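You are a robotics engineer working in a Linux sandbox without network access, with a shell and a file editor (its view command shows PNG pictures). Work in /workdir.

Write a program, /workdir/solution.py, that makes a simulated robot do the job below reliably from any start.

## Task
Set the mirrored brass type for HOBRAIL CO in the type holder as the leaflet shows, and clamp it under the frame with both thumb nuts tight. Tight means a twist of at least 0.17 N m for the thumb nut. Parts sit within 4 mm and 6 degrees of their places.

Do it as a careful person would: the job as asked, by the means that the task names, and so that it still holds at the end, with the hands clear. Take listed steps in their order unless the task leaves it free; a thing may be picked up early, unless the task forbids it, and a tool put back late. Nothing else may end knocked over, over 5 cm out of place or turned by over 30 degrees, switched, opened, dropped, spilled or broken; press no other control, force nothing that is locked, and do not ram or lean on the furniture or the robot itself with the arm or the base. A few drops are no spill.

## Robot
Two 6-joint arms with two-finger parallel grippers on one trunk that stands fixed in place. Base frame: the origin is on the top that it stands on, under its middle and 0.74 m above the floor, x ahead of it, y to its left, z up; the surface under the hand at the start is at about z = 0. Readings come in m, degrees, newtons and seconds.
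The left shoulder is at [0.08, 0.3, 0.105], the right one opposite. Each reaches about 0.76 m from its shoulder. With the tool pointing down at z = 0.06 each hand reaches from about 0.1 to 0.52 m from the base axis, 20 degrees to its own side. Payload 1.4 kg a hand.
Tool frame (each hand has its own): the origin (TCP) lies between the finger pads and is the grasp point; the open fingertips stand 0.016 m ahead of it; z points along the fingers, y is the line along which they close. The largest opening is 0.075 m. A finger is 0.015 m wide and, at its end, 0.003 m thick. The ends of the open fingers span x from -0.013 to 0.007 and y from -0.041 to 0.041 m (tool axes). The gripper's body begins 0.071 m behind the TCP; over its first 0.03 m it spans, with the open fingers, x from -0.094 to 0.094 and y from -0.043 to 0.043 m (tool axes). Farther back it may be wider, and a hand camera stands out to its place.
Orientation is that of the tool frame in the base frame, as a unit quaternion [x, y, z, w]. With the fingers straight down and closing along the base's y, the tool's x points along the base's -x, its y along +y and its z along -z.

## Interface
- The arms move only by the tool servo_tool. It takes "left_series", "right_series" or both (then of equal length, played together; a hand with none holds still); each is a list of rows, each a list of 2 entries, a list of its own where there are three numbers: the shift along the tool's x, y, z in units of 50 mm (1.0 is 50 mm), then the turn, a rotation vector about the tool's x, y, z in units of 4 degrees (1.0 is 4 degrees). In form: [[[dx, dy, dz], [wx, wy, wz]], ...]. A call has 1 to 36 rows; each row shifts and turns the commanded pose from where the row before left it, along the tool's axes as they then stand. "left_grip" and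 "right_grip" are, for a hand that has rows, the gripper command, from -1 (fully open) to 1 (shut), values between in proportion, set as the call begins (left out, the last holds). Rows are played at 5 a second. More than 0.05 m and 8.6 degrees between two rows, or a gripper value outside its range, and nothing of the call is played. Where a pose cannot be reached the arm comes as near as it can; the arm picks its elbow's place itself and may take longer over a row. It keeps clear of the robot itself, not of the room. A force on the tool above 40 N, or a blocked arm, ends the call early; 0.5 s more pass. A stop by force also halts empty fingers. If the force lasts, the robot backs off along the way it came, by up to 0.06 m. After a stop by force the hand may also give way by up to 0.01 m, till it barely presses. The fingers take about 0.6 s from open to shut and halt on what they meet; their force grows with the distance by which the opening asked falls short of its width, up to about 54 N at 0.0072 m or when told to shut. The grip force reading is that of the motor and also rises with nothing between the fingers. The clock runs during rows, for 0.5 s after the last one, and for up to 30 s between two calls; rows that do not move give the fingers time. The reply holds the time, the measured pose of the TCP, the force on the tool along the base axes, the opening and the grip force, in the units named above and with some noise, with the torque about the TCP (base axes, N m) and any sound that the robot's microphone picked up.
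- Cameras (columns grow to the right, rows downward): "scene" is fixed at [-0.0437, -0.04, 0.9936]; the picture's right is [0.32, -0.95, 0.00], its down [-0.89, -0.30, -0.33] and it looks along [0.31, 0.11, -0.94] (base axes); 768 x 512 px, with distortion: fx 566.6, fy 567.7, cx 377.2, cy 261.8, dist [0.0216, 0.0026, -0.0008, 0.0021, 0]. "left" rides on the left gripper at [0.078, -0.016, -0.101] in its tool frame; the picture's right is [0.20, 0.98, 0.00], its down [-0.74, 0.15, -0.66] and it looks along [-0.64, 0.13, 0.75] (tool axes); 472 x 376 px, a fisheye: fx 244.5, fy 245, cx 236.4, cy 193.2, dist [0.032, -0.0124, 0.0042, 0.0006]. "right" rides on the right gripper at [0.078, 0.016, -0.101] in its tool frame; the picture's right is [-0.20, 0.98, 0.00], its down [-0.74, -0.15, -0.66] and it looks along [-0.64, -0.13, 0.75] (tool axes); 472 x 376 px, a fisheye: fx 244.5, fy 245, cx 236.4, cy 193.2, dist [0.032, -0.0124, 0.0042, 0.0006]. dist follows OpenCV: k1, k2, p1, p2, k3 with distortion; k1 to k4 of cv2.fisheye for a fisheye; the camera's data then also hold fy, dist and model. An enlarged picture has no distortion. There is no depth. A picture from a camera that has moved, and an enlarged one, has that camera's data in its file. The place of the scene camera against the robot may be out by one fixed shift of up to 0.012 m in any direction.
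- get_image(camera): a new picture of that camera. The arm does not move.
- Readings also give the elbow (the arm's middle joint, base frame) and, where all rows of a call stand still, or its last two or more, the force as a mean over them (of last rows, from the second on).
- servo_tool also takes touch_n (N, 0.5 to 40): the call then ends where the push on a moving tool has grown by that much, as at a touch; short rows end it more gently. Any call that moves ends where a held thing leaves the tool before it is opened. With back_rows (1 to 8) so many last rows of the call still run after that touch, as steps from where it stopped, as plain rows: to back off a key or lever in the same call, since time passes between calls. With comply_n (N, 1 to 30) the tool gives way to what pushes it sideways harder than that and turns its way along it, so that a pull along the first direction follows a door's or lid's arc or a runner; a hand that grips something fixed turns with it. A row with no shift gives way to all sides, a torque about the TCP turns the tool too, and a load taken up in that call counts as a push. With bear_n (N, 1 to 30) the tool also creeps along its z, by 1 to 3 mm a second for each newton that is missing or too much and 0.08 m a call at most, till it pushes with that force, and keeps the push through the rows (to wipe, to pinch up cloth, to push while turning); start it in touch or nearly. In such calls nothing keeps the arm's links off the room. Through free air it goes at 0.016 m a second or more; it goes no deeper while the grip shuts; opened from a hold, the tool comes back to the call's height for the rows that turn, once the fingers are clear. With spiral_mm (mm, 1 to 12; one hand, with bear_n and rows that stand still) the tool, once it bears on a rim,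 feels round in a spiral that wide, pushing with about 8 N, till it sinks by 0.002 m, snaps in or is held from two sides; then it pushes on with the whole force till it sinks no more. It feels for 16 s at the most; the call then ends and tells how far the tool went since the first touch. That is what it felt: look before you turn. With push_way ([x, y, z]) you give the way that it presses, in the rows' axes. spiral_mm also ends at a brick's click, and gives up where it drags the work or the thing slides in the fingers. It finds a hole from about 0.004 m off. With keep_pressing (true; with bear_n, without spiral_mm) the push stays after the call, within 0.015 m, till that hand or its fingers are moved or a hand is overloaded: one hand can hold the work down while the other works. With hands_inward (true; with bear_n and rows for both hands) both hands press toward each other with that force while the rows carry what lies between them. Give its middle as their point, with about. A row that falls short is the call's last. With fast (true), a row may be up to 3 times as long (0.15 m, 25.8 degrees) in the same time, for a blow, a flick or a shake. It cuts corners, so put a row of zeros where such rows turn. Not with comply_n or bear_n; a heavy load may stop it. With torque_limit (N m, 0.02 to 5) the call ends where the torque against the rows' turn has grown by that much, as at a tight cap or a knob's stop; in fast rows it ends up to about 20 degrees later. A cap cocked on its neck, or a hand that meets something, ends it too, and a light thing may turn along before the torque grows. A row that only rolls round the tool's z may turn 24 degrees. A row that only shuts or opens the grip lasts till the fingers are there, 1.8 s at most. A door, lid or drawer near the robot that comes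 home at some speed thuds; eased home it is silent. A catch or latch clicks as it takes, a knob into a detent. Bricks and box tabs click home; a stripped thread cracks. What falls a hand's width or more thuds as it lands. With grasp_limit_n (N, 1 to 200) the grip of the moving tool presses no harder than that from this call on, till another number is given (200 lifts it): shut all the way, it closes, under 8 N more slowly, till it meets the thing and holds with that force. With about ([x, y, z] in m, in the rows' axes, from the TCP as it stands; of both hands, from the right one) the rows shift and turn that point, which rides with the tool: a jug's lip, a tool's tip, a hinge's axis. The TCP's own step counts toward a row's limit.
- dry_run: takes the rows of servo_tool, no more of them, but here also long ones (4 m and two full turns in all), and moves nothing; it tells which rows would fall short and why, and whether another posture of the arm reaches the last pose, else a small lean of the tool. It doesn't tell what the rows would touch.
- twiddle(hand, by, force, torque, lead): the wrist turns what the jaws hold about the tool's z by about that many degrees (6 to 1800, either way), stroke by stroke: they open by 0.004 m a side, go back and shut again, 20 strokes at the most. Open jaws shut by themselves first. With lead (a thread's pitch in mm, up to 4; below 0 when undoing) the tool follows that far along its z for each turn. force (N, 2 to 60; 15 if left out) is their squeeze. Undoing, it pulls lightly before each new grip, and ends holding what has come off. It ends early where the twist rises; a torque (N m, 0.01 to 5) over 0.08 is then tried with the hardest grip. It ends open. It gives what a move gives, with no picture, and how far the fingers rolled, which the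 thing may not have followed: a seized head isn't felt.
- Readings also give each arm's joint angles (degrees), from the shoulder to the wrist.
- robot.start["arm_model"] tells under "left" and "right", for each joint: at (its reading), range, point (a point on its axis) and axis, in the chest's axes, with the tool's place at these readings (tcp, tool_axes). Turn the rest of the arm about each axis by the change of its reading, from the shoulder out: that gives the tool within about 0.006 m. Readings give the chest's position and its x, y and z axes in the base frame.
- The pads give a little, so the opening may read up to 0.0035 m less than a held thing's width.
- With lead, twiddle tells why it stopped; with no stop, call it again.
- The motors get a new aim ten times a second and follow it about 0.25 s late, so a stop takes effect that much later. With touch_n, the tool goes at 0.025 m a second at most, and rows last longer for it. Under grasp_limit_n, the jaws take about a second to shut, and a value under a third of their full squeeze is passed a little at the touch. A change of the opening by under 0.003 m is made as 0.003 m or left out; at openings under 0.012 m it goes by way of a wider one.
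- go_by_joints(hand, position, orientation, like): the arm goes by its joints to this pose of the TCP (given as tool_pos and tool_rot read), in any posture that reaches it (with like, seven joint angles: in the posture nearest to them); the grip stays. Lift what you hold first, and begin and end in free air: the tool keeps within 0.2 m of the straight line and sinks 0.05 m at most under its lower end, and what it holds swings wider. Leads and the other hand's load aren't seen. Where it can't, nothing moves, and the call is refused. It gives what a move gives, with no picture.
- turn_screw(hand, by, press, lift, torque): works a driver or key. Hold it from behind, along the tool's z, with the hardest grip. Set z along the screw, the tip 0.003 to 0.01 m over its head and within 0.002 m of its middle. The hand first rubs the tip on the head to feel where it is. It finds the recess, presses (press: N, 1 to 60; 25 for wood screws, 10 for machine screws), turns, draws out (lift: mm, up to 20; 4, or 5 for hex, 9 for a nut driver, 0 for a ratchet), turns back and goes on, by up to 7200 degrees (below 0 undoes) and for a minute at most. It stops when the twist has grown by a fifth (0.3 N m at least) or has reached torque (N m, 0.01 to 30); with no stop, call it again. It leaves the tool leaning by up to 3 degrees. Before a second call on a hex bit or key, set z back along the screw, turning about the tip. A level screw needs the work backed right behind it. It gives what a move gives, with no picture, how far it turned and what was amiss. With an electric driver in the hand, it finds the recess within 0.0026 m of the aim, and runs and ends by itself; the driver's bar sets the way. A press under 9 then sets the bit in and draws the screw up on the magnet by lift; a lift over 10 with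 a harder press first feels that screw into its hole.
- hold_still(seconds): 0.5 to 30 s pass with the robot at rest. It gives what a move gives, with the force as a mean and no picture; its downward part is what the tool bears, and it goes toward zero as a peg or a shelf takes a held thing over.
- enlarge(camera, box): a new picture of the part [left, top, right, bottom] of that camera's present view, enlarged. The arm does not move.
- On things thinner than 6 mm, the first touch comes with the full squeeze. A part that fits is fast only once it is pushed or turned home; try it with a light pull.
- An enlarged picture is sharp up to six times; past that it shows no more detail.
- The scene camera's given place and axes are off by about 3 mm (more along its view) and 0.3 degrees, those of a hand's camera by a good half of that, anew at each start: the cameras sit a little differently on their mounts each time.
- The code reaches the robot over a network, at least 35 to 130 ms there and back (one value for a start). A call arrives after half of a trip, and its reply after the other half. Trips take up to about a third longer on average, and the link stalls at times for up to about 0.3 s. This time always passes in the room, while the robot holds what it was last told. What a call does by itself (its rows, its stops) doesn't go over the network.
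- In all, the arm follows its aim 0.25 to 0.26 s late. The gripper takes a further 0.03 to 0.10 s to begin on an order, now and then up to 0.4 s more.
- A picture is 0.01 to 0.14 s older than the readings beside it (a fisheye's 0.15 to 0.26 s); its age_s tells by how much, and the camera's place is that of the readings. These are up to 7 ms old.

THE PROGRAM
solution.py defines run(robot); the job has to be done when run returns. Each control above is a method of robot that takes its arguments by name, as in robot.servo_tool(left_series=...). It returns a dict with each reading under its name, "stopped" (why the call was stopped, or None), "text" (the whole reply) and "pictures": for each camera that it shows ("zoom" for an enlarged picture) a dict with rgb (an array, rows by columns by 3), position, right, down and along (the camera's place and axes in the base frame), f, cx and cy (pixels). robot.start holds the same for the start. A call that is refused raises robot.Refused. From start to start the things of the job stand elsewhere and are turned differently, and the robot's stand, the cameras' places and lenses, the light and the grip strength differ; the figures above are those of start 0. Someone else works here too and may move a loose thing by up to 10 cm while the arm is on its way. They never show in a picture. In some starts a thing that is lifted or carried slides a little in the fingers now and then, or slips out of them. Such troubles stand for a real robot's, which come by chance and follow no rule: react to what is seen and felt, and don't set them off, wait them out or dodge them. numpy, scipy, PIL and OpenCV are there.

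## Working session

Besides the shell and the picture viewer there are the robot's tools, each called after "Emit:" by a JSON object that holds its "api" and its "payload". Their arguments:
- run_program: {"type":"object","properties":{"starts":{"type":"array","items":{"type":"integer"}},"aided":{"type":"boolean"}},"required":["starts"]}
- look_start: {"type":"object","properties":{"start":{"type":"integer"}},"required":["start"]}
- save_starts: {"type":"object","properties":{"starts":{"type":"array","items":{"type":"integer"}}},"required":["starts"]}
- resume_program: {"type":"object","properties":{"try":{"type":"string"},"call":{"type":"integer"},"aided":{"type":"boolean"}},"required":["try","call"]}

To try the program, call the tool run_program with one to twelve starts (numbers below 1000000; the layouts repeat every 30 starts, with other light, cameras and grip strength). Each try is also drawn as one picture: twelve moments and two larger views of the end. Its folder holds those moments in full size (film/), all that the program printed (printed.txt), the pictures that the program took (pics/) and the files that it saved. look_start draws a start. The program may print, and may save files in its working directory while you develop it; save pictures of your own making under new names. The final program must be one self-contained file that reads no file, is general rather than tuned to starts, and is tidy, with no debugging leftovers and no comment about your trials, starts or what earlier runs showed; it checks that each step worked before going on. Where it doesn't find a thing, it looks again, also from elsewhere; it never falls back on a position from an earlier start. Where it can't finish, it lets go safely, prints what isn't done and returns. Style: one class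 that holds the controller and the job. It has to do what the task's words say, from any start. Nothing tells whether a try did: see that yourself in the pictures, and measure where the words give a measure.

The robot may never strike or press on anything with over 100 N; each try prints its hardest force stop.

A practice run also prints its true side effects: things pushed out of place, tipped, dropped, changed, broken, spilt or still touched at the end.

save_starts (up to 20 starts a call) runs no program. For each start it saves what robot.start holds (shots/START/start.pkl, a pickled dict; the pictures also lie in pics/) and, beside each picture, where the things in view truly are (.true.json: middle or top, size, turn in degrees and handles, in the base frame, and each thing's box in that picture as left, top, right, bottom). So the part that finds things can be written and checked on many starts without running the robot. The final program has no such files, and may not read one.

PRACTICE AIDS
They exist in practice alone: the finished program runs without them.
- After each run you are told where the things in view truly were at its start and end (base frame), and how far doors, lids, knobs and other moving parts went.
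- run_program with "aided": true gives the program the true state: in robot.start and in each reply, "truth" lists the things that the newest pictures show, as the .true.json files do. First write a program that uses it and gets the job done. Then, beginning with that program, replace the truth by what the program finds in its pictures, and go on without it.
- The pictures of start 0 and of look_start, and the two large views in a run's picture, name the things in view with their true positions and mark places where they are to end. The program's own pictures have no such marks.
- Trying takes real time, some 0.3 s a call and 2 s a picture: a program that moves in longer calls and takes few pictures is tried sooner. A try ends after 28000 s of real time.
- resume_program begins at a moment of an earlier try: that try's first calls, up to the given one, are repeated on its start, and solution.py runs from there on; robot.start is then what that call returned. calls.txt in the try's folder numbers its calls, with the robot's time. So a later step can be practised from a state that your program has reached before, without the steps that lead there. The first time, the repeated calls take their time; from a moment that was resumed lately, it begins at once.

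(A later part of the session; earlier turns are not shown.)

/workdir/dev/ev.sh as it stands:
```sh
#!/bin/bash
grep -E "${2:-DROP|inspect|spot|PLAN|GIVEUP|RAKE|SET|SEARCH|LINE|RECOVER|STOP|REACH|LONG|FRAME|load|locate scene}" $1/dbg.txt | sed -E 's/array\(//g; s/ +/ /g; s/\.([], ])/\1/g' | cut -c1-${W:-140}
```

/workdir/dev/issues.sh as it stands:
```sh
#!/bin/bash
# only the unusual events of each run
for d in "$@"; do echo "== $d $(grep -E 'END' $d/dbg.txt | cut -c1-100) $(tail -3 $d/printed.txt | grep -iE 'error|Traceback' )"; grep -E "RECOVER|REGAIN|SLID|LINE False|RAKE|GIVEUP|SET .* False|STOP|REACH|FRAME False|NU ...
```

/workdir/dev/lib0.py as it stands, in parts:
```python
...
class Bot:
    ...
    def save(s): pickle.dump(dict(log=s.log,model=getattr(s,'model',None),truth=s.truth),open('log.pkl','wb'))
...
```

Emit:
{"api": "run_program", "payload": {"starts": [76,60,61,62,63,66,68,69], "aided": true}}

```text
start 76: the program ran to its end; ended at 1789 s after 1010 calls; force stops 0; side effects: none; picture: runs/068_start76/film.png
truly, at the start (base frame, m): type holder middle [0.141, -0.052, 0.03], turned 87.0 degrees; letter h block middle [0.147, -0.212, 0.024], turned -111.0 degrees; letter o block middle [0.169, 0.356, 0.024], turned 59.0 degrees; letter b block middle [0.382, -0.17, 0.024], turned 2.0 degrees; letter r block middle [0.29, 0.314, 0.024], turned -76.0 degrees; letter a block middle [0.188, 0.31, 0.024], turned -121.0 degrees; letter i block middle [0.432, -0.074, 0.024], turned -63.0 degrees; letter l block middle [0.331, -0.065, 0.024], turned 117.0 degrees; spacer block middle [0.24, 0.335, 0.024], turned -90.0 degrees; letter c block middle [0.274, -0.261, 0.024], turned 75.0 degrees; letter o block middle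 [0.398, 0.128, 0.024], turned 174.0 degrees; clamp frame middle [0.33, 0.09, 0.024], turned -90.0 degrees; thumb nut middle [0.418, 0.179, 0.02], turned -112.0 degrees; thumb nut middle [0.417, 0.052, 0.02], turned -55.0 degrees; type board middle [0.295, 0.09, 0.01], turned -90.0 degrees; type leaflet middle [0.573, 0.074, 0.133], turned -90.0 degrees
truly, at the end (base frame, m): type holder middle [0.142, -0.052, 0.03], turned 87.0 degrees; letter h block middle [0.138, -0.129, 0.036], turned 87.0 degrees; letter o block middle [0.146, 0.024, 0.036], turned 87.0 degrees; letter b block middle [0.14, -0.092, 0.036], turned -93.0 degrees; letter r block middle [0.141, -0.076, 0.036], turned -93.0 degrees; letter a block middle [0.142, -0.057, 0.036], turned -93.0 degrees; letter i block middle [0.143, -0.04, 0.036], turned 87.0 degrees; letter l block middle [0.143, -0.027, 0.036], turned -93.0 degrees; spacer block middle [0.144, -0.013, 0.036], turned 87.0 degrees; letter c block middle [0.145, 0.003, 0.036], turned -93.0 degrees; letter o block middle [0.139, -0.11, 0.036], turned 87.0 degrees; clamp frame middle [0.142, -0.053, 0.038], turned -93.0 degrees; thumb nut middle [0.147, 0.063, 0.049], turned 78.0 degrees; thumb nut middle [0.137, -0.166, 0.049], turned -134.0 degrees; blue t-shirt middle [0.232, -0.519, 0.032], its own corners (two of the hem, then the upper outer ends) [[0.311, -0.515, 0.001], [0.239, -0.523, 0.001], [0.183, -0.421, 0.001], [0.287, -0.596, 0.001]], the middle of its top edge [0.148, -0.497, 0.005], 20% lying open
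[]

start 60: the program ran to its end; ended at 1500 s after 869 calls; force stops 0; side effects: none; picture: runs/068_start60/film.png
truly, at the start (base frame, m): type holder middle [0.192, 0.244, 0.03], turned 107.0 degrees; letter h block middle [0.193, -0.185, 0.024], turned -17.0 degrees; letter o block middle [0.322, 0.369, 0.024], turned -70.0 degrees; letter b block middle [0.385, -0.223, 0.024], turned -55.0 degrees; letter r block middle [0.383, 0.391, 0.024], turned 51.0 degrees; letter a block middle [0.29, 0.28, 0.024], turned -90.0 degrees; letter i block middle [0.302, 0.118, 0.024], turned -47.0 degrees; letter l block middle [0.425, -0.069, 0.024], turned -108.0 degrees; spacer block middle [0.29, 0.335, 0.024], turned -90.0 degrees; letter c block middle [0.282, -0.284, 0.024], turned 66.0 degrees; letter o block middle [0.431, 0.247, 0.024], turned 80.0 degrees; clamp frame middle [0.38, 0.09, 0.024], turned -90.0 degrees; thumb nut middle [0.431, 0.177, 0.02], turned -98.0 degrees; thumb nut middle [0.333, -0.109, 0.02], turned -6.0 degrees; type board middle [0.345, 0.09, 0.01], turned -90.0 degrees; blue t-shirt middle [0.282, -0.519, 0.032], its own corners (two of the hem, then the upper outer ends) [[0.361, -0.515, 0.001], [0.289, -0.523, 0.001], [0.233, -0.421, 0.001], [0.337, -0.596, 0.001]], the middle of its top edge [0.198, -0.497, 0.005], 20% lying open
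truly, at the end (base frame, m): type holder middle [0.217, 0.243, 0.03], turned 91.0 degrees; letter h block middle [0.219, 0.165, 0.036], turned 91.0 degrees; letter o block middle [0.215, 0.317, 0.036], turned -89.0 degrees; letter b block middle [0.218, 0.202, 0.036], turned -89.0 degrees; letter r block middle [0.218, 0.218, 0.036], turned -89.0 degrees; letter a block middle [0.217, 0.238, 0.036], turned -89.0 degrees; letter i block middle [0.217, 0.254, 0.036], turned -89.0 degrees; letter l block middle [0.217, 0.268, 0.036], turned -89.0 degrees; spacer block middle [0.216, 0.281, 0.036], turned 91.0 degrees; letter c block middle [0.216, 0.298, 0.036], turned -89.0 degrees; letter o block middle [0.219, 0.184, 0.036], turned 91.0 degrees; clamp frame middle [0.217, 0.242, 0.038], turned -89.0 degrees; thumb nut middle [0.214, 0.357, 0.049], turned 88.0 degrees; thumb nut middle [0.22, 0.128, 0.049], turned 142.0 degrees; blue t-shirt middle [0.282, -0.519, 0.032], its own corners (two of the hem, then the upper outer ends) [[0.361, -0.515, 0.001], [0.289, -0.523, 0.001], [0.233, -0.421, 0.001], [0.337, -0.596, 0.001]], the middle of its top edge [0.198, -0.497, 0.005], 20% lying open
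[]

start 61: the program ran to its end; ended at 1628 s after 931 calls; force stops 0; side effects: none; picture: runs/068_start61/film.png
truly, at the start (base frame, m): type holder middle [0.238, 0.018, 0.03], turned -108.0 degrees; letter h block middle [0.195, -0.214, 0.024], turned -19.0 degrees; letter o block middle [0.319, 0.417, 0.024], turned -143.0 degrees; letter b block middle [0.428, -0.162, 0.024], turned -102.0 degrees; letter r block middle [0.406, 0.411, 0.024], turned -139.0 degrees; letter a block middle [0.2, 0.303, 0.024], turned -160.0 degrees; letter i block middle [0.493, 0.01, 0.024], turned -126.0 degrees; letter l block middle [0.448, 0.112, 0.024], turned -32.0 degrees; spacer block middle [0.185, 0.338, 0.024], turned -98.0 degrees; letter c block middle [0.34, -0.208, 0.024], turned 144.0 degrees; letter o block middle [0.491, 0.097, 0.024], turned 173.0 degrees; clamp frame middle [0.38, 0.09, 0.024], turned -90.0 degrees; thumb nut middle [0.439, 0.197, 0.02], turned 96.0 degrees; thumb nut middle [0.412, -0.079, 0.02], turned 61.0 degrees; type board middle [0.345, 0.09, 0.01], turned -90.0 degrees; blue t-shirt middle [0.282, -0.519, 0.032], its own corners (two of the hem, then the upper outer ends) [[0.361, -0.515, 0.001], [0.289, -0.523, 0.001], [0.233, -0.421, 0.001], [0.337, -0.596, 0.001]], the middle of its top edge [0.198, -0.497, 0.005], 20% lying open
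truly, at the end (base frame, m): type holder middle [0.238, 0.017, 0.03], turned -108.0 degrees; letter h block middle [0.214, -0.057, 0.036], turned 72.0 degrees; letter o block middle [0.261, 0.09, 0.036], turned 72.0 degrees; letter b block middle [0.226, -0.021, 0.036], turned -108.0 degrees; letter r block middle [0.231, -0.006, 0.036], turned -108.0 degrees; letter a block middle [0.236, 0.013, 0.036], turned -108.0 degrees; letter i block middle [0.241, 0.029, 0.036], turned -108.0 degrees; letter l block middle [0.246, 0.041, 0.036], turned -108.0 degrees; spacer block middle [0.25, 0.054, 0.036], turned -108.0 degrees; letter c block middle [0.255, 0.07, 0.036], turned -108.0 degrees; letter o block middle [0.22, -0.038, 0.036], turned 72.0 degrees; clamp frame middle [0.238, 0.018, 0.038], turned -107.0 degrees; thumb nut middle [0.273, 0.127, 0.049], turned 7.0 degrees; thumb nut middle [0.203, -0.092, 0.049], turned 6.0 degrees; blue t-shirt middle [0.282, -0.519, 0.032], its own corners (two of the hem, then the upper outer ends) [[0.361, -0.515, 0.001], [0.289, -0.523, 0.001], [0.233, -0.421, 0.001], [0.337, -0.596, 0.001]], the middle of its top edge [0.198, -0.497, 0.005], 20% lying open
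[]

start 62: the program ran to its end; ended at 1527 s after 806 calls; force stops 0; side effects: none; picture: runs/068_start62/film.png
truly, at the start (base frame, m): type holder middle [0.219, -0.022, 0.03], turned -91.0 degrees; letter h block middle [0.131, -0.312, 0.024], turned 27.0 degrees; letter o block middle [0.223, 0.373, 0.024], turned -101.0 degrees; letter b block middle [0.292, -0.372, 0.024], turned -72.0 degrees; letter r block middle [0.407, 0.26, 0.024], turned -122.0 degrees; letter a block middle [0.207, 0.189, 0.024], turned -110.0 degrees; letter i block middle [0.375, -0.186, 0.024], turned 176.0 degrees; letter l block middle [0.378, -0.122, 0.024], turned 131.0 degrees; spacer block middle [0.237, 0.223, 0.024], turned -91.0 degrees; letter c block middle [0.204, -0.41, 0.024], turned -137.0 degrees; letter o block middle [0.427, 0.039, 0.024], turned -126.0 degrees; clamp frame middle [0.324, -0.023, 0.024], turned -91.0 degrees; thumb nut middle [0.249, 0.177, 0.02], turned -162.0 degrees; thumb nut middle [0.397, -0.053, 0.02], turned -41.0 degrees; type board middle [0.289, -0.022, 0.01], turned -91.0 degrees; type leaflet middle [0.565, -0.01, 0.133], turned -90.0 degrees
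truly, at the end (base frame, m): type holder middle [0.218, -0.022, 0.03], turned -91.0 degrees; letter h block middle [0.217, -0.1, 0.036], turned 89.0 degrees; letter o block middle [0.219, 0.054, 0.036], turned 90.0 degrees; letter b block middle [0.217, -0.063, 0.036], turned -91.0 degrees; letter r block middle [0.217, -0.046, 0.036], turned -91.0 degrees; letter a block middle [0.217, -0.027, 0.036], turned -91.0 degrees; letter i block middle [0.218, -0.01, 0.036], turned -91.0 degrees; letter l block middle [0.218, 0.003, 0.036], turned -91.0 degrees; spacer block middle [0.218, 0.017, 0.036], turned -91.0 degrees; letter c block middle [0.219, 0.033, 0.036], turned -91.0 degrees; letter o block middle [0.217, -0.081, 0.036], turned -91.0 degrees; clamp frame middle [0.218, -0.021, 0.038], turned -91.0 degrees; thumb nut middle [0.22, 0.093, 0.049], turned 11.0 degrees; thumb nut middle [0.216, -0.137, 0.049], turned -97.0 degrees; blue t-shirt middle [0.232, -0.619, 0.032], its own corners (two of the hem, then the upper outer ends) [[0.311, -0.615, 0.001], [0.239, -0.623, 0.001], [0.183, -0.521, 0.001], [0.287, -0.696, 0.001]], the middle of its top edge [0.148, -0.597, 0.005], 20% lying open
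[]

start 63: the program ran to its end; ended at 1453 s after 848 calls; force stops 0; side effects: none; picture: runs/068_start63/film.png
truly, at the start (base frame, m): type holder middle [0.222, -0.054, 0.03], turned -90.0 degrees; letter h block middle [0.197, -0.368, 0.024], turned 26.0 degrees; letter o block middle [0.244, 0.287, 0.024], turned 82.0 degrees; letter b block middle [0.351, -0.369, 0.024], turned 148.0 degrees; letter r block middle [0.297, 0.275, 0.024], turned -118.0 degrees; letter a block middle [0.13, 0.177, 0.024], turned -23.0 degrees; letter i block middle [0.384, -0.144, 0.024], turned 136.0 degrees; letter l block middle [0.336, -0.228, 0.024], turned 43.0 degrees; spacer block middle [0.237, 0.158, 0.024], turned 165.0 degrees; letter c block middle [0.261, -0.316, 0.024], turned 150.0 degrees; letter o block middle [0.427, 0.105, 0.024], turned 45.0 degrees; clamp frame middle [0.327, -0.053, 0.024], turned -90.0 degrees; thumb nut middle [0.427, -0.15, 0.02], turned -31.0 degrees; thumb nut middle [0.424, -0.069, 0.02], turned 101.0 degrees; type leaflet middle [0.565, -0.06, 0.133], turned -90.0 degrees; type board middle [0.292, -0.053, 0.01], turned -90.0 degrees
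truly, at the end (base frame, m): type holder middle [0.222, -0.055, 0.03], turned -89.0 degrees; letter h block middle [0.223, -0.132, 0.036], turned 91.0 degrees; letter o block middle [0.222, 0.021, 0.036], turned -89.0 degrees; letter b block middle [0.223, -0.095, 0.036], turned -89.0 degrees; letter r block middle [0.222, -0.079, 0.036], turned -89.0 degrees; letter a block middle [0.222, -0.06, 0.036], turned -89.0 degrees; letter i block middle [0.222, -0.043, 0.036], turned -89.0 degrees; letter l block middle [0.222, -0.029, 0.036], turned -89.0 degrees; spacer block middle [0.222, -0.016, 0.036], turned 91.0 degrees; letter c block middle [0.222, 0.001, 0.036], turned -89.0 degrees; letter o block middle [0.223, -0.113, 0.036], turned -89.0 degrees; clamp frame middle [0.222, -0.054, 0.038], turned -90.0 degrees; thumb nut middle [0.223, -0.169, 0.049], turned 106.0 degrees; thumb nut middle [0.221, 0.06, 0.049], turned -86.0 degrees; blue t-shirt middle [0.232, -0.669, 0.032], its own corners (two of the hem, then the upper outer ends) [[0.311, -0.665, 0.001], [0.239, -0.673, 0.001], [0.183, -0.571, 0.001], [0.287, -0.746, 0.001]], the middle of its top edge [0.148, -0.647, 0.005], 20% lying open
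[]

start 66: the program ran to its end; ended at 10684 s after 5110 calls; force stops 0; side effects: none; picture: runs/068_start66/film.png
truly, at the start (base frame, m): type holder middle [0.275, 0.116, 0.03], turned -74.0 degrees; letter h block middle [0.257, -0.207, 0.024], turned 28.0 degrees; letter o block middle [0.328, 0.426, 0.024], turned -132.0 degrees; letter b block middle [0.373, -0.259, 0.024], turned -8.0 degrees; letter r block middle [0.493, 0.362, 0.024], turned -152.0 degrees; letter a block middle [0.292, 0.316, 0.024], turned 96.0 degrees; letter i block middle [0.469, -0.084, 0.024], turned 80.0 degrees; letter l block middle [0.332, -0.122, 0.024], turned 25.0 degrees; spacer block middle [0.22, 0.302, 0.024], turned -107.0 degrees; letter c block middle [0.226, -0.258, 0.024], turned 47.0 degrees; letter o block middle [0.466, 0.16, 0.024], turned -179.0 degrees; clamp frame middle [0.38, 0.09, 0.024], turned -90.0 degrees; thumb nut middle [0.453, 0.209, 0.02], turned -28.0 degrees; thumb nut middle [0.48, -0.028, 0.02], turned -105.0 degrees; type board middle [0.345, 0.09, 0.01], turned -90.0 degrees; type leaflet middle [0.624, 0.192, 0.133], turned -90.0 degrees
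truly, at the end (base frame, m): type holder middle [0.266, 0.084, 0.03], turned -80.0 degrees; letter h block middle [0.28, 0.009, 0.036], turned 100.0 degrees; letter o block middle [0.253, 0.16, 0.036], turned 100.0 degrees; letter b block middle [0.273, 0.046, 0.036], turned -80.0 degrees; letter r block middle [0.27, 0.062, 0.036], turned -80.0 degrees; letter a block middle [0.267, 0.081, 0.036], turned -80.0 degrees; letter i block middle [0.264, 0.098, 0.036], turned 100.0 degrees; letter l block middle [0.261, 0.111, 0.036], turned -80.0 degrees; spacer block middle [0.259, 0.124, 0.036], turned -80.0 degrees; letter c block middle [0.256, 0.14, 0.036], turned -80.0 degrees; letter o block middle [0.276, 0.028, 0.036], turned 100.0 degrees; clamp frame middle [0.267, 0.084, 0.038], turned -80.0 degrees; thumb nut middle [0.286, -0.029, 0.049], turned 16.0 degrees; thumb nut middle [0.487, -0.023, 0.02], turned -83.0 degrees; blue t-shirt middle [0.282, -0.523, 0.03], its own corners (two of the hem, then the upper outer ends) [[0.361, -0.515, 0.001], [0.289, -0.523, 0.001], [0.231, -0.423, 0.001], [0.337, -0.596, 0.001]], the middle of its top edge [0.197, -0.497, 0.005], 20% lying open
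['left nut']

start 68: the program ran to its end; ended at 1395 s after 811 calls; force stops 0; side effects: none; picture: runs/068_start68/film.png
truly, at the start (base frame, m): type holder middle [0.167, 0.024, 0.03], turned 116.0 degrees; letter o block middle [0.261, 0.39, 0.024], turned -75.0 degrees; letter b block middle [0.358, -0.306, 0.024], turned 48.0 degrees; letter r block middle [0.308, 0.384, 0.024], turned 88.0 degrees; letter a block middle [0.142, 0.263, 0.024], turned 177.0 degrees; letter i block middle [0.421, -0.035, 0.024], turned 177.0 degrees; letter l block middle [0.432, -0.102, 0.024], turned -110.0 degrees; spacer block middle [0.205, 0.244, 0.024], turned 2.0 degrees; letter c block middle [0.22, -0.306, 0.024], turned 168.0 degrees; letter o block middle [0.36, 0.232, 0.024], turned -135.0 degrees; clamp frame middle [0.33, 0.04, 0.024], turned -90.0 degrees; thumb nut middle [0.399, 0.163, 0.02], turned 4.0 degrees; thumb nut middle [0.418, 0.042, 0.02], turned -137.0 degrees; type board middle [0.295, 0.04, 0.01], turned -90.0 degrees; type leaflet middle [0.565, 0.04, 0.133], turned -90.0 degrees; blue t-shirt middle [0.232, -0.569, 0.032], its own corners (two of the hem, then the upper outer ends) [[0.311, -0.565, 0.001], [0.239, -0.573, 0.001], [0.183, -0.471, 0.001], [0.287, -0.646, 0.001]], the middle of its top edge [0.148, -0.547, 0.005], 20% lying open
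truly, at the end (base frame, m): type holder middle [0.167, 0.024, 0.03], turned 116.0 degrees; letter h block middle [0.202, -0.046, 0.036], turned 117.0 degrees; letter o block middle [0.133, 0.092, 0.036], turned 116.0 degrees; letter b block middle [0.185, -0.012, 0.036], turned -63.0 degrees; letter r block middle [0.178, 0.002, 0.036], turned -63.0 degrees; letter a block middle [0.169, 0.019, 0.036], turned -63.0 degrees; letter i block middle [0.162, 0.034, 0.036], turned -64.0 degrees; letter l block middle [0.156, 0.046, 0.036], turned -64.0 degrees; spacer block middle [0.15, 0.058, 0.036], turned -64.0 degrees; letter c block middle [0.143, 0.073, 0.036], turned -64.0 degrees; letter o block middle [0.193, -0.029, 0.036], turned 117.0 degrees; clamp frame middle [0.167, 0.024, 0.038], turned -63.0 degrees; thumb nut middle [0.116, 0.126, 0.049], turned -95.0 degrees; thumb nut middle [0.218, -0.079, 0.049], turned 78.0 degrees; blue t-shirt middle [0.232, -0.569, 0.032], its own corners (two of the hem, then the upper outer ends) [[0.311, -0.565, 0.001], [0.239, -0.573, 0.001], [0.183, -0.471, 0.001], [0.287, -0.646, 0.001]], the middle of its top edge [0.148, -0.547, 0.005], 20% lying open
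[]

start 69: the program ran to its end; ended at 1440 s after 844 calls; force stops 0; side effects: none; picture: runs/068_start69/film.png
truly, at the start (base frame, m): type holder middle [0.238, 0.09, 0.03], turned 123.0 degrees; letter h block middle [0.211, -0.15, 0.024], turned -138.0 degrees; letter o block middle [0.327, 0.375, 0.024], turned -95.0 degrees; letter b block middle [0.428, -0.159, 0.024], turned -85.0 degrees; letter r block middle [0.35, 0.454, 0.024], turned 112.0 degrees; letter a block middle [0.256, 0.339, 0.024], turned -4.0 degrees; letter i block middle [0.45, 0.097, 0.024], turned -89.0 degrees; letter l block middle [0.453, -0.068, 0.024], turned 37.0 degrees; spacer block middle [0.191, 0.299, 0.024], turned 56.0 degrees; letter c block middle [0.332, -0.264, 0.024], turned -79.0 degrees; letter o block middle [0.412, 0.284, 0.024], turned 17.0 degrees; clamp frame middle [0.375, 0.094, 0.024], turned -90.0 degrees; thumb nut middle [0.371, 0.267, 0.02], turned -5.0 degrees; thumb nut middle [0.469, 0.021, 0.02], turned -81.0 degrees; type board middle [0.34, 0.094, 0.01], turned -90.0 degrees; blue t-shirt middle [0.282, -0.519, 0.032], its own corners (two of the hem, then the upper outer ends) [[0.361, -0.515, 0.001], [0.289, -0.523, 0.001], [0.233, -0.421, 0.001], [0.337, -0.596, 0.001]], the middle of its top edge [0.198, -0.497, 0.005], 20% lying open
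truly, at the end (base frame, m): type holder middle [0.239, 0.089, 0.03], turned 123.0 degrees; letter h block middle [0.281, 0.024, 0.036], turned 123.0 degrees; letter o block middle [0.199, 0.153, 0.036], turned 122.0 degrees; letter b block middle [0.261, 0.055, 0.036], turned -58.0 degrees; letter r block middle [0.252, 0.069, 0.036], turned -58.0 degrees; letter a block middle [0.242, 0.085, 0.036], turned -58.0 degrees; letter i block middle [0.233, 0.1, 0.036], turned -58.0 degrees; letter l block middle [0.226, 0.111, 0.036], turned -58.0 degrees; spacer block middle [0.218, 0.122, 0.036], turned -58.0 degrees; letter c block middle [0.21, 0.136, 0.036], turned -58.0 degrees; letter o block middle [0.27, 0.04, 0.036], turned -58.0 degrees; clamp frame middle [0.24, 0.089, 0.038], turned -57.0 degrees; thumb nut middle [0.177, 0.186, 0.049], turned 65.0 degrees; thumb nut middle [0.301, -0.007, 0.049], turned 92.0 degrees; blue t-shirt middle [0.282, -0.519, 0.032], its own corners (two of the hem, then the upper outer ends) [[0.361, -0.515, 0.001], [0.289, -0.523, 0.001], [0.233, -0.421, 0.001], [0.337, -0.596, 0.001]], the middle of its top edge [0.198, -0.497, 0.005], 20% lying open
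[]
```

```bash
cd /workdir && N=6 W=110 dev/issues.sh runs/068_start{76,60,61,62,63,68,69}; N=60 W=130 dev/issues.sh runs/068_start66; grep END runs/068*/dbg.txt | cut -c1-120
```

```text
== runs/068_start76 [1010 t=1789] END [] 1776s 
[145 t=283] GIVEUP right H w 21.1
[228 t=403] GIVEUP right B w 31.7
[345 t=576] STOP servo_tool stopped in row 18 (left hand): the held thing left the tool; the commanded pose is
[345 t=576] load False w 1.6 F 0.0 in tool [ 0.91 0.63 31.2 ] [ 0.03 -0.82 -0.06]
[503 t=818] STOP servo_tool stopped in row 5 (right hand): the held thing left the tool; the commanded pose is
[503 t=818] GIVEUP right C w 0.0
== runs/068_start60 [869 t=1500] END [] 1583s 
[38 t=81] REACH as far as the arm can: row 10 (row 10: the arm would meet the robot's body; short by 0.001 m a
[39 t=82] REACH ed as far as the arm can: row 2 (row 2: the arm would meet the robot's body; short by 0.001 m 
[40 t=83] REACH ed as far as the arm can: row 1 (row 1: the arm would meet the robot's body; short by 0.003 m 
[615 t=900] SLID [-0.6 0.8 2.7 0.4 0.2 -0.6]
[622 t=929] GIVEUP right nut w 38.1
== runs/068_start61 [931 t=1628] END [] 1743s 
[193 t=371] GIVEUP left O w 33.3
[492 t=787] SET I right False
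[506 t=804] SLID [ 4.8 -0.4 5.2 0.3 4.4 -0.1]
[508 t=807] SLID [11.8 -0.4 3.9 -0 5.8 -0 ]
[510 t=809] SLID [ 1.2 1.1 0.9 0.2 11.6 0.3]
== runs/068_start62 [806 t=1527] END [] 1662s 
[156 t=345] PLAN H [ 125 -324 12] None 31.7s
[173 t=385] GIVEUP right C w 17.9
[180 t=395] PLAN H [ 125 -324 12] None 24.6s
[198 t=438] GIVEUP right H w 17.2
[205 t=449] RAKE drawn out True
== runs/068_start63 [848 t=1453] END [] 1565s 
== runs/068_start68 [811 t=1395] END [] 1499s 
== runs/068_start69 [844 t=1440] END [] 1547s 
[602 t=889] STOP servo_tool stopped in row 4 (left hand): the held thing left the tool; the commanded pose is 
[602 t=889] GIVEUP left nut w 0.0
== runs/068_start66 [5110 t=10684] END ['left nut'] 8750s 
[334 t=539] STOP servo_tool stopped in row 6 (left hand): the held thing left the tool; the commanded pose is now the measured one
[334 t=539] load False w 2.2 F 0.0 in tool [ 0.52 0 32.06] [ 0 -0.13 0 ]
[334 t=539] GIVEUP left A w 2.2
[410 t=644] SLID [ 7.1 1.1 7.8 0.1 12.7 -0 ]
[412 t=646] SLID [-3.1 -1.1 -8 -0.4 10.3 0.4]
[477 t=750] GIVEUP left _ w 31.8
[602 t=937] SET O left False
[673 t=1021] SLID [-0.2 -0.8 -3.3 0.2 0.8 -0.7]
[695 t=1065] GIVEUP right nut w 0.0
[856 t=1371] SEARCHED False 268s [('nut', None), ('nut', (450, 208, 1))]
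[856 t=1371] NUT False []
[856 t=1371] RECOVER
[1136 t=2023] GIVEUP right nut w 36.9
[1212 t=2174] GIVEUP right nut w 36.9
[1291 t=2342] GIVEUP right nut w 38.0
[1354 t=2461] GIVEUP left nut w 37.0
[1477 t=2698] STOP servo_tool stopped in row 5 (left hand): the held thing left the tool; the commanded pose is now the measured o
[1477 t=2698] GIVEUP left nut w 0.3
[1590 t=2907] GIVEUP right nut w 0.0
[1636 t=2975] STOP servo_tool stopped in row 6 (left hand): the held thing left the tool; the commanded pose is now the measured o
[1636 t=2975] GIVEUP left nut w 0.2
[1671 t=3055] GIVEUP right nut w 37.0
[1754 t=3252] GIVEUP right nut w 37.0
[1840 t=3428] PLAN nut [ 153 -325 13] None 34.1s
[1843 t=3463] GIVEUP right nut w 39.0
[1845 t=3466] RAKE drawn out True
[1974 t=3719] STOP servo_tool stopped in row 6 (left hand): the held thing left the tool; the commanded pose is now the measured o
[1974 t=3719] GIVEUP left nut w 0.0
[2052 t=3868] PLAN nut [ 150 -330 13] None 36.9s
[2055 t=3905] GIVEUP right nut w 37.0
[2057 t=3908] RAKE drawn out True
[2169 t=4130] PLAN nut [514 -3 18] None 36.1s
[2169 t=4130] RAKE drawn out False
[2169 t=4130] RAKE nut [514 -3 18]
[2169 t=4130] RAKE done False
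[2299 t=4408] STOP servo_tool stopped in row 6 (left hand): the held thing left the tool; the commanded pose is now the measured o
[2299 t=4408] GIVEUP left nut w 0.2
[2430 t=4664] STOP servo_tool stopped in row 6 (left hand): the held thing left the tool; the commanded pose is now the measured o
[2430 t=4664] GIVEUP left nut w 0.1
[2483 t=4742] STOP servo_tool stopped in row 5 (left hand): the held thing left the tool; the commanded pose is now the measured o
[2486 t=4751] NUT start False [([-115.4, -0.1, 29.5], 20.0, 0)]
[2486 t=4751] GIVEUP left nut w 0.2
[2548 t=4864] GIVEUP right nut w 0.0
[2713 t=5190] PLAN nut [ 73 419 12] None 36.5s
[2715 t=5225] REACH ed as far as the arm can: row 8 (row 8: the arm would meet the robot's body; short by 0.005 m and 0.0 degrees)
[2716 t=5227] REACH ed as far as the arm can: row 5 (row 5: the arm would meet the robot's body; short by 0.007 m and 3.0 degrees)
[2719 t=5242] REACH as far as the arm can: row 19 (row 19: the arm would meet the robot's body; short by 0.007 m and 4.0 degrees)
[2720 t=5242] GIVEUP left nut w 37.0
[2722 t=5245] RAKE drawn out True
[2862 t=5509] GIVEUP left nut w 0.8
[2943 t=5638] STOP servo_tool stopped in row 6 (left hand): the held thing left the tool; the commanded pose is now the measured o
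[2943 t=5638] GIVEUP left nut w 0.7
[3037 t=5823] PLAN nut [ 130 -281 12] None 34.8s
[3037 t=5823] RAKE drawn out False
[3037 t=5823] RAKE nut [ 130 -281 12]
[3039 t=5858] REACH ed as far as the arm can: row 9 (row 9: the arm would meet the robot's body; short by 0.002 m and 5.0 degrees)
[3040 t=5859] REACH ed as far as the arm can: row 4 (row 4: the arm would meet the robot's body; short by 0.002 m and 3.0 degrees)
[3041 t=5862] REACH ed as far as the arm can: row 8 (row 8: the arm would meet the robot's body; short by 0.002 m and 3.0 degrees)
[3047 t=5880] RAKE done True
[3216 t=6204] SEARCHED False 197s [('nut', None)]
runs/068_start60/dbg.txt:[869 t=1500] END [] 1583s
runs/068_start61/dbg.txt:[931 t=1628] END [] 1743s
runs/068_start62/dbg.txt:[806 t=1527] END [] 1662s
runs/068_start63/dbg.txt:[848 t=1453] END [] 1565s
runs/068_start66/dbg.txt:[5110 t=10684] END ['left nut'] 8750s
runs/068_start68/dbg.txt:[811 t=1395] END [] 1499s
runs/068_start69/dbg.txt:[844 t=1440] END [] 1547s
runs/068_start76/dbg.txt:[1010 t=1789] END [] 1776s
```

```bash
cd /workdir && awk -F'[][ ]' '$2>=674 && $2<=860' runs/068_start66/dbg.txt | grep -vE "fit x|  fit |inspect" | sed -E 's/array\(//g; s/ +/ /g; s/\.([], ])/\1/g' | cut -c1-170 | head -60
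```

```text
[675 t=1024] at [ 0.2 -0.8 23.9] [-0.8 0.7 0.4] F [1.4, 0.0, 3.1] TRUE [-0.96 0.28 23 ] tilt 1
[677 t=1028] FRAME True
[677 t=1028] PLAN nut [476 -31 12] ('right', 1, [ 0.22, -0.13, -0.97]), ([216, -4, 12]), [0, 0, 1]))) 13.2s
[681 t=1052] 303 locate right nut sc 0.68 sh 1.00 st 1.7 [ 1.6 0.3 2.2 -0.1 0.2 -0.4] err [-2.38 -2.68] yaw 13.9 tz 0.02 tilt 0
[683 t=1054] 304 locate right nut sc 0.66 sh 1.00 st 1.1 [ 0.3 -0.4 1.3 -0.1 0.2 -0 ] err [-2.07 -3.11] yaw 13.9 tz 0.02 tilt 0
[685 t=1055] 305 locate right nut sc 0.71 sh 1.00 st 1.2 [ 0.4 -1.1 1.4 -0.3 0.1 -0.2] err [-1.65 -4.17] yaw 13.7 tz 0.02 tilt 0
[687 t=1057] 306 locate right nut sc 0.75 sh 1.00 st 1.3 [-0.7 -0.7 1.5 -0.3 0.1 -0 ] err [-2.35 -4.79] yaw 13.7 tz 0.02 tilt 0
[689 t=1058] 307 locate right nut sc 0.73 sh 1.00 st 1.3 [ 0.1 0.4 1.4 -0.4 0.1 -0.1] err [-2.24 -4.37] yaw 13.5 tz 0.02 tilt 0
[691 t=1059] 308 locate right nut sc 0.73 sh 1.00 st 0.8 [ 0.3 0.2 0.8 -0.2 -0 0.1] err [-1.96 -4.13] yaw 13.7 tz 0.02 tilt 0
[693 t=1061] 309 locate right nut sc 0.75 sh 1.00 st 1.3 [-0.6 -0.7 1.3 -0.3 0.2 -0.1] err [-2.59 -4.78] yaw 13.5 tz 0.02 tilt 0
[695 t=1065] GIVEUP right nut w 0.0
[697 t=1068] SEARCH ['nut']
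[718 t=1080] spot 53 scene [('nut', [482, -29], 1, 1.08)] upright
[718 t=1080] spot 71 scene [('nut', [482, -29], 1, 1.08)] flat
[856 t=1371] SEARCHED False 268s [('nut', None), ('nut', (450, 208, 1))]
[856 t=1371] NUT False []
[856 t=1371] RECOVER
```

```bash
cd /workdir && awk -F'[][ ]' '$2>=1000 && $2<=2000' runs/068_start66/dbg.txt | grep -E "PLAN|GIVEUP|STOP|load|SEARCHED|NUT |spot .* (left|right)" | grep -v twiddle | sed -E 's/array\(//g; s/ +/ /g; s/\.([], ])/\1/g; s/servo_tool stopped in//; s/; the commanded.*//' | cut -c1-140 | head -90
```

```text
[1034 t=1815] STOP  row 30 (left hand): the torque grew by the amount asked
[1054 t=1862] NUT True [([-115.2, 0.8, 29.5], 22.0, 0)]
[1133 t=2010] spot 312 right [('nut', [356, -327], 0, 1.02)] flat
[1133 t=2010] SEARCHED True 102s [('nut', (356, -327, 0))]
[1133 t=2010] PLAN nut [ 356 -327 24] ('right', 1, [ 0.69, -0.4 , -0.61]), ([216, -64, 12]), [0, 0, 1]))) 6.6s
[1136 t=2023] GIVEUP right nut w 36.9
[1209 t=2146] spot 394 right [('nut', [263, -415], 0, 1.05)] flat
[1209 t=2146] SEARCHED True 85s [('nut', (263, -415, 0))]
[1209 t=2146] PLAN nut [ 263 -415 12] ('right', 1, [ 1, -0, -0]), ([222, -68, 24]), [-1, 0, 0]))) 21.0s
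[1212 t=2174] GIVEUP right nut w 36.9
[1288 t=2311] spot 478 right [('nut', [314, -413], 0, 1.05)] flat
[1288 t=2311] SEARCHED True 95s [('nut', (314, -413, 0))]
[1288 t=2311] PLAN nut [ 314 -413 12] ('right', 1, [ 1, -0, -0]), ([222, -68, 24]), [-1, 0, 0]))) 23.2s
[1291 t=2342] GIVEUP right nut w 38.0
[1349 t=2442] spot 546 left [('nut', [309, 3], 1, 1.22)] askew
[1349 t=2442] SEARCHED True 91s [('nut', (309, 3, 1))]
[1349 t=2442] PLAN nut [309 3 52] ('left', 1, [-0, -0, -1]), None) 8.2s
[1354 t=2461] GIVEUP left nut w 37.0
[1463 t=2666] spot 663 right [('nut', [294, 2], 1, 1.29)] askew
[1463 t=2666] SEARCHED True 138s [('nut', (294, 2, 1))]
[1463 t=2666] PLAN nut [294 2 50] ('left', 1, [-0, -0, -1]), None) 0.9s
[1477 t=2698] STOP  row 5 (left hand): the held thing left the tool
[1477 t=2698] load False w 0.3 F 0.0 in tool [-0.06 -0 22.58] [-0.01 0.36 -3.43]
[1477 t=2698] GIVEUP left nut w 0.3
[1579 t=2885] spot 773 right [('nut', [465, -30], 1, 1.07)] upright
[1579 t=2885] SEARCHED True 130s [('nut', (465, -31, 1))]
[1579 t=2885] PLAN nut [465 -31 12] ('right', 1, [-0 , -0.26, -0.97]), ([216, -4, 12]), [0, 0, 1]))) 8.6s
[1590 t=2907] GIVEUP right nut w 0.0
[1624 t=2956] spot 818 left [('nut', [306, 5], 1, 1.24)] askew
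[1624 t=2956] SEARCHED True 30s [('nut', (306, 5, 1))]
[1624 t=2956] PLAN nut [306 5 51] ('left', 1, [-0, -0, -1]), None) 0.3s
[1636 t=2975] STOP  row 6 (left hand): the held thing left the tool
[1636 t=2975] load False w 0.2 F 0.1 in tool [ 1.25 0 23.6 ] [-0.02 0.71 -3.43]
[1636 t=2975] GIVEUP left nut w 0.2
[1668 t=3019] spot 860 right [('nut', [186, -434], 0, 1.07)] flat
[1668 t=3019] SEARCHED True 25s [('nut', (186, -434, 0))]
[1668 t=3019] PLAN nut [ 186 -434 12] ('right', 1, [1, 0, 0]), ([222, -68, 24]), [-1, 0, 0]))) 28.3s
[1671 t=3055] GIVEUP right nut w 37.0
[1751 t=3214] spot 947 right [('nut', [266, -422], 0, 1.06)] flat
[1751 t=3214] SEARCHED True 94s [('nut', (266, -422, 0))]
[1751 t=3214] PLAN nut [ 266 -422 12] ('right', 1, [1, 0, 0]), ([222, -68, 24]), [-1, 0, 0]))) 37.5s
[1754 t=3252] GIVEUP right nut w 37.0
[1840 t=3428] spot 1038 right [('nut', [153, -325], 0, 1.16)] askew
[1840 t=3428] SEARCHED True 105s [('nut', (153, -325, 0))]
[1840 t=3428] PLAN nut [ 153 -325 13] None 34.1s
[1843 t=3463] GIVEUP right nut w 39.0
[1959 t=3690] spot 1162 right [('nut', [277, 9], 1, 1.13)] askew
[1959 t=3690] SEARCHED True 149s [('nut', (277, 9, 1))]
[1959 t=3690] PLAN nut [277 9 45] ('left', 1, [-0, -0, -1]), None) 1.4s
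[1974 t=3719] STOP  row 6 (left hand): the held thing left the tool
[1974 t=3719] load False w 0.0 F 0.1 in tool [ 0.45 0 22.98] [-0.01 0.31 -3.43]
[1974 t=3719] GIVEUP left nut w 0.0
```

```bash
cd /workdir/runs/068_start66 && python3 -c "
from PIL import Image
ims=[Image.open(f'v{n}.jpg') for n in (303,304,306,309)]
ims=[i.resize((300,int(300*i.height/i.width))) for i in ims]
W=Image.new('RGB',(1200,max(i.height for i in ims)))
for k,i in enumerate(ims): W.paste(i,(300*k,0))
W.save('/tmp/a.jpg',quality=90)"; grep -E "^\[(15[89][0-9]|254[0-8]) " dbg.txt | grep -E "locate|GIVEUP|PLAN" | sed -E 's/array\(//g; s/ +/ /g' | cut -c1-150
```

```text
[1582 t=2899] 397 locate right nut sc 0.75 sh 1.00 st 1.9 [ 9.1 -0.6 9.9 -0.2 0.2 -1.3] err [-7.97 -4.06] yaw 45.1 tz 0.02 tilt 0
[1584 t=2901] 398 locate right nut sc 0.75 sh 1.00 st 1.0 [ 0.5 -2.1 -0.5 0. 0.7 -1. ] err [-13.52 -3.71] yaw 44.8 tz 0.02 tilt 0
[1586 t=2902] 399 locate right nut sc 0.73 sh 1.00 st 0.6 [ 0.1 -1.1 -0.3 -0.3 0.2 -0.1] err [-13.65 -3.11] yaw 45.3 tz 0.02 tilt 0
[1588 t=2904] 400 locate right nut sc 0.79 sh 1.00 st 0.3 [-0.3 -0.3 -0.1 -0.1 0.1 -0.5] err [-13.97 -2.87] yaw 44.9 tz 0.02 tilt 0
[1590 t=2907] GIVEUP right nut w 0.0
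[2540 t=4856] 437 locate right nut sc 0.79 sh 1.00 st 0.1 [-0.2 0.1 -0. 0.3 -0.2 0.1] err [-19.77 8.22] yaw 52.8 tz 0.049 tilt 0
[2542 t=4858] 438 locate right nut sc 0.80 sh 1.00 st 0.9 [ 1. -1. -0.7 -0.7 0.1 3.2] err [-18.73 7.19] yaw 56.0 tz 0.049 tilt 0
[2544 t=4859] 439 locate right nut sc 0.81 sh 1.00 st 0.6 [-0.4 -0.7 0.5 -0.1 -0. 2.3] err [-19.08 6.76] yaw 58.0 tz 0.049 tilt 0
[2546 t=4860] 440 locate right nut sc 0.81 sh 1.00 st 0.4 [ 0.7 -0.7 0.1 -0. 0.1 1.5] err [-18.26 6.2 ] yaw 59.1 tz 0.049 tilt 0
[2548 t=4864] GIVEUP right nut w 0.0
```

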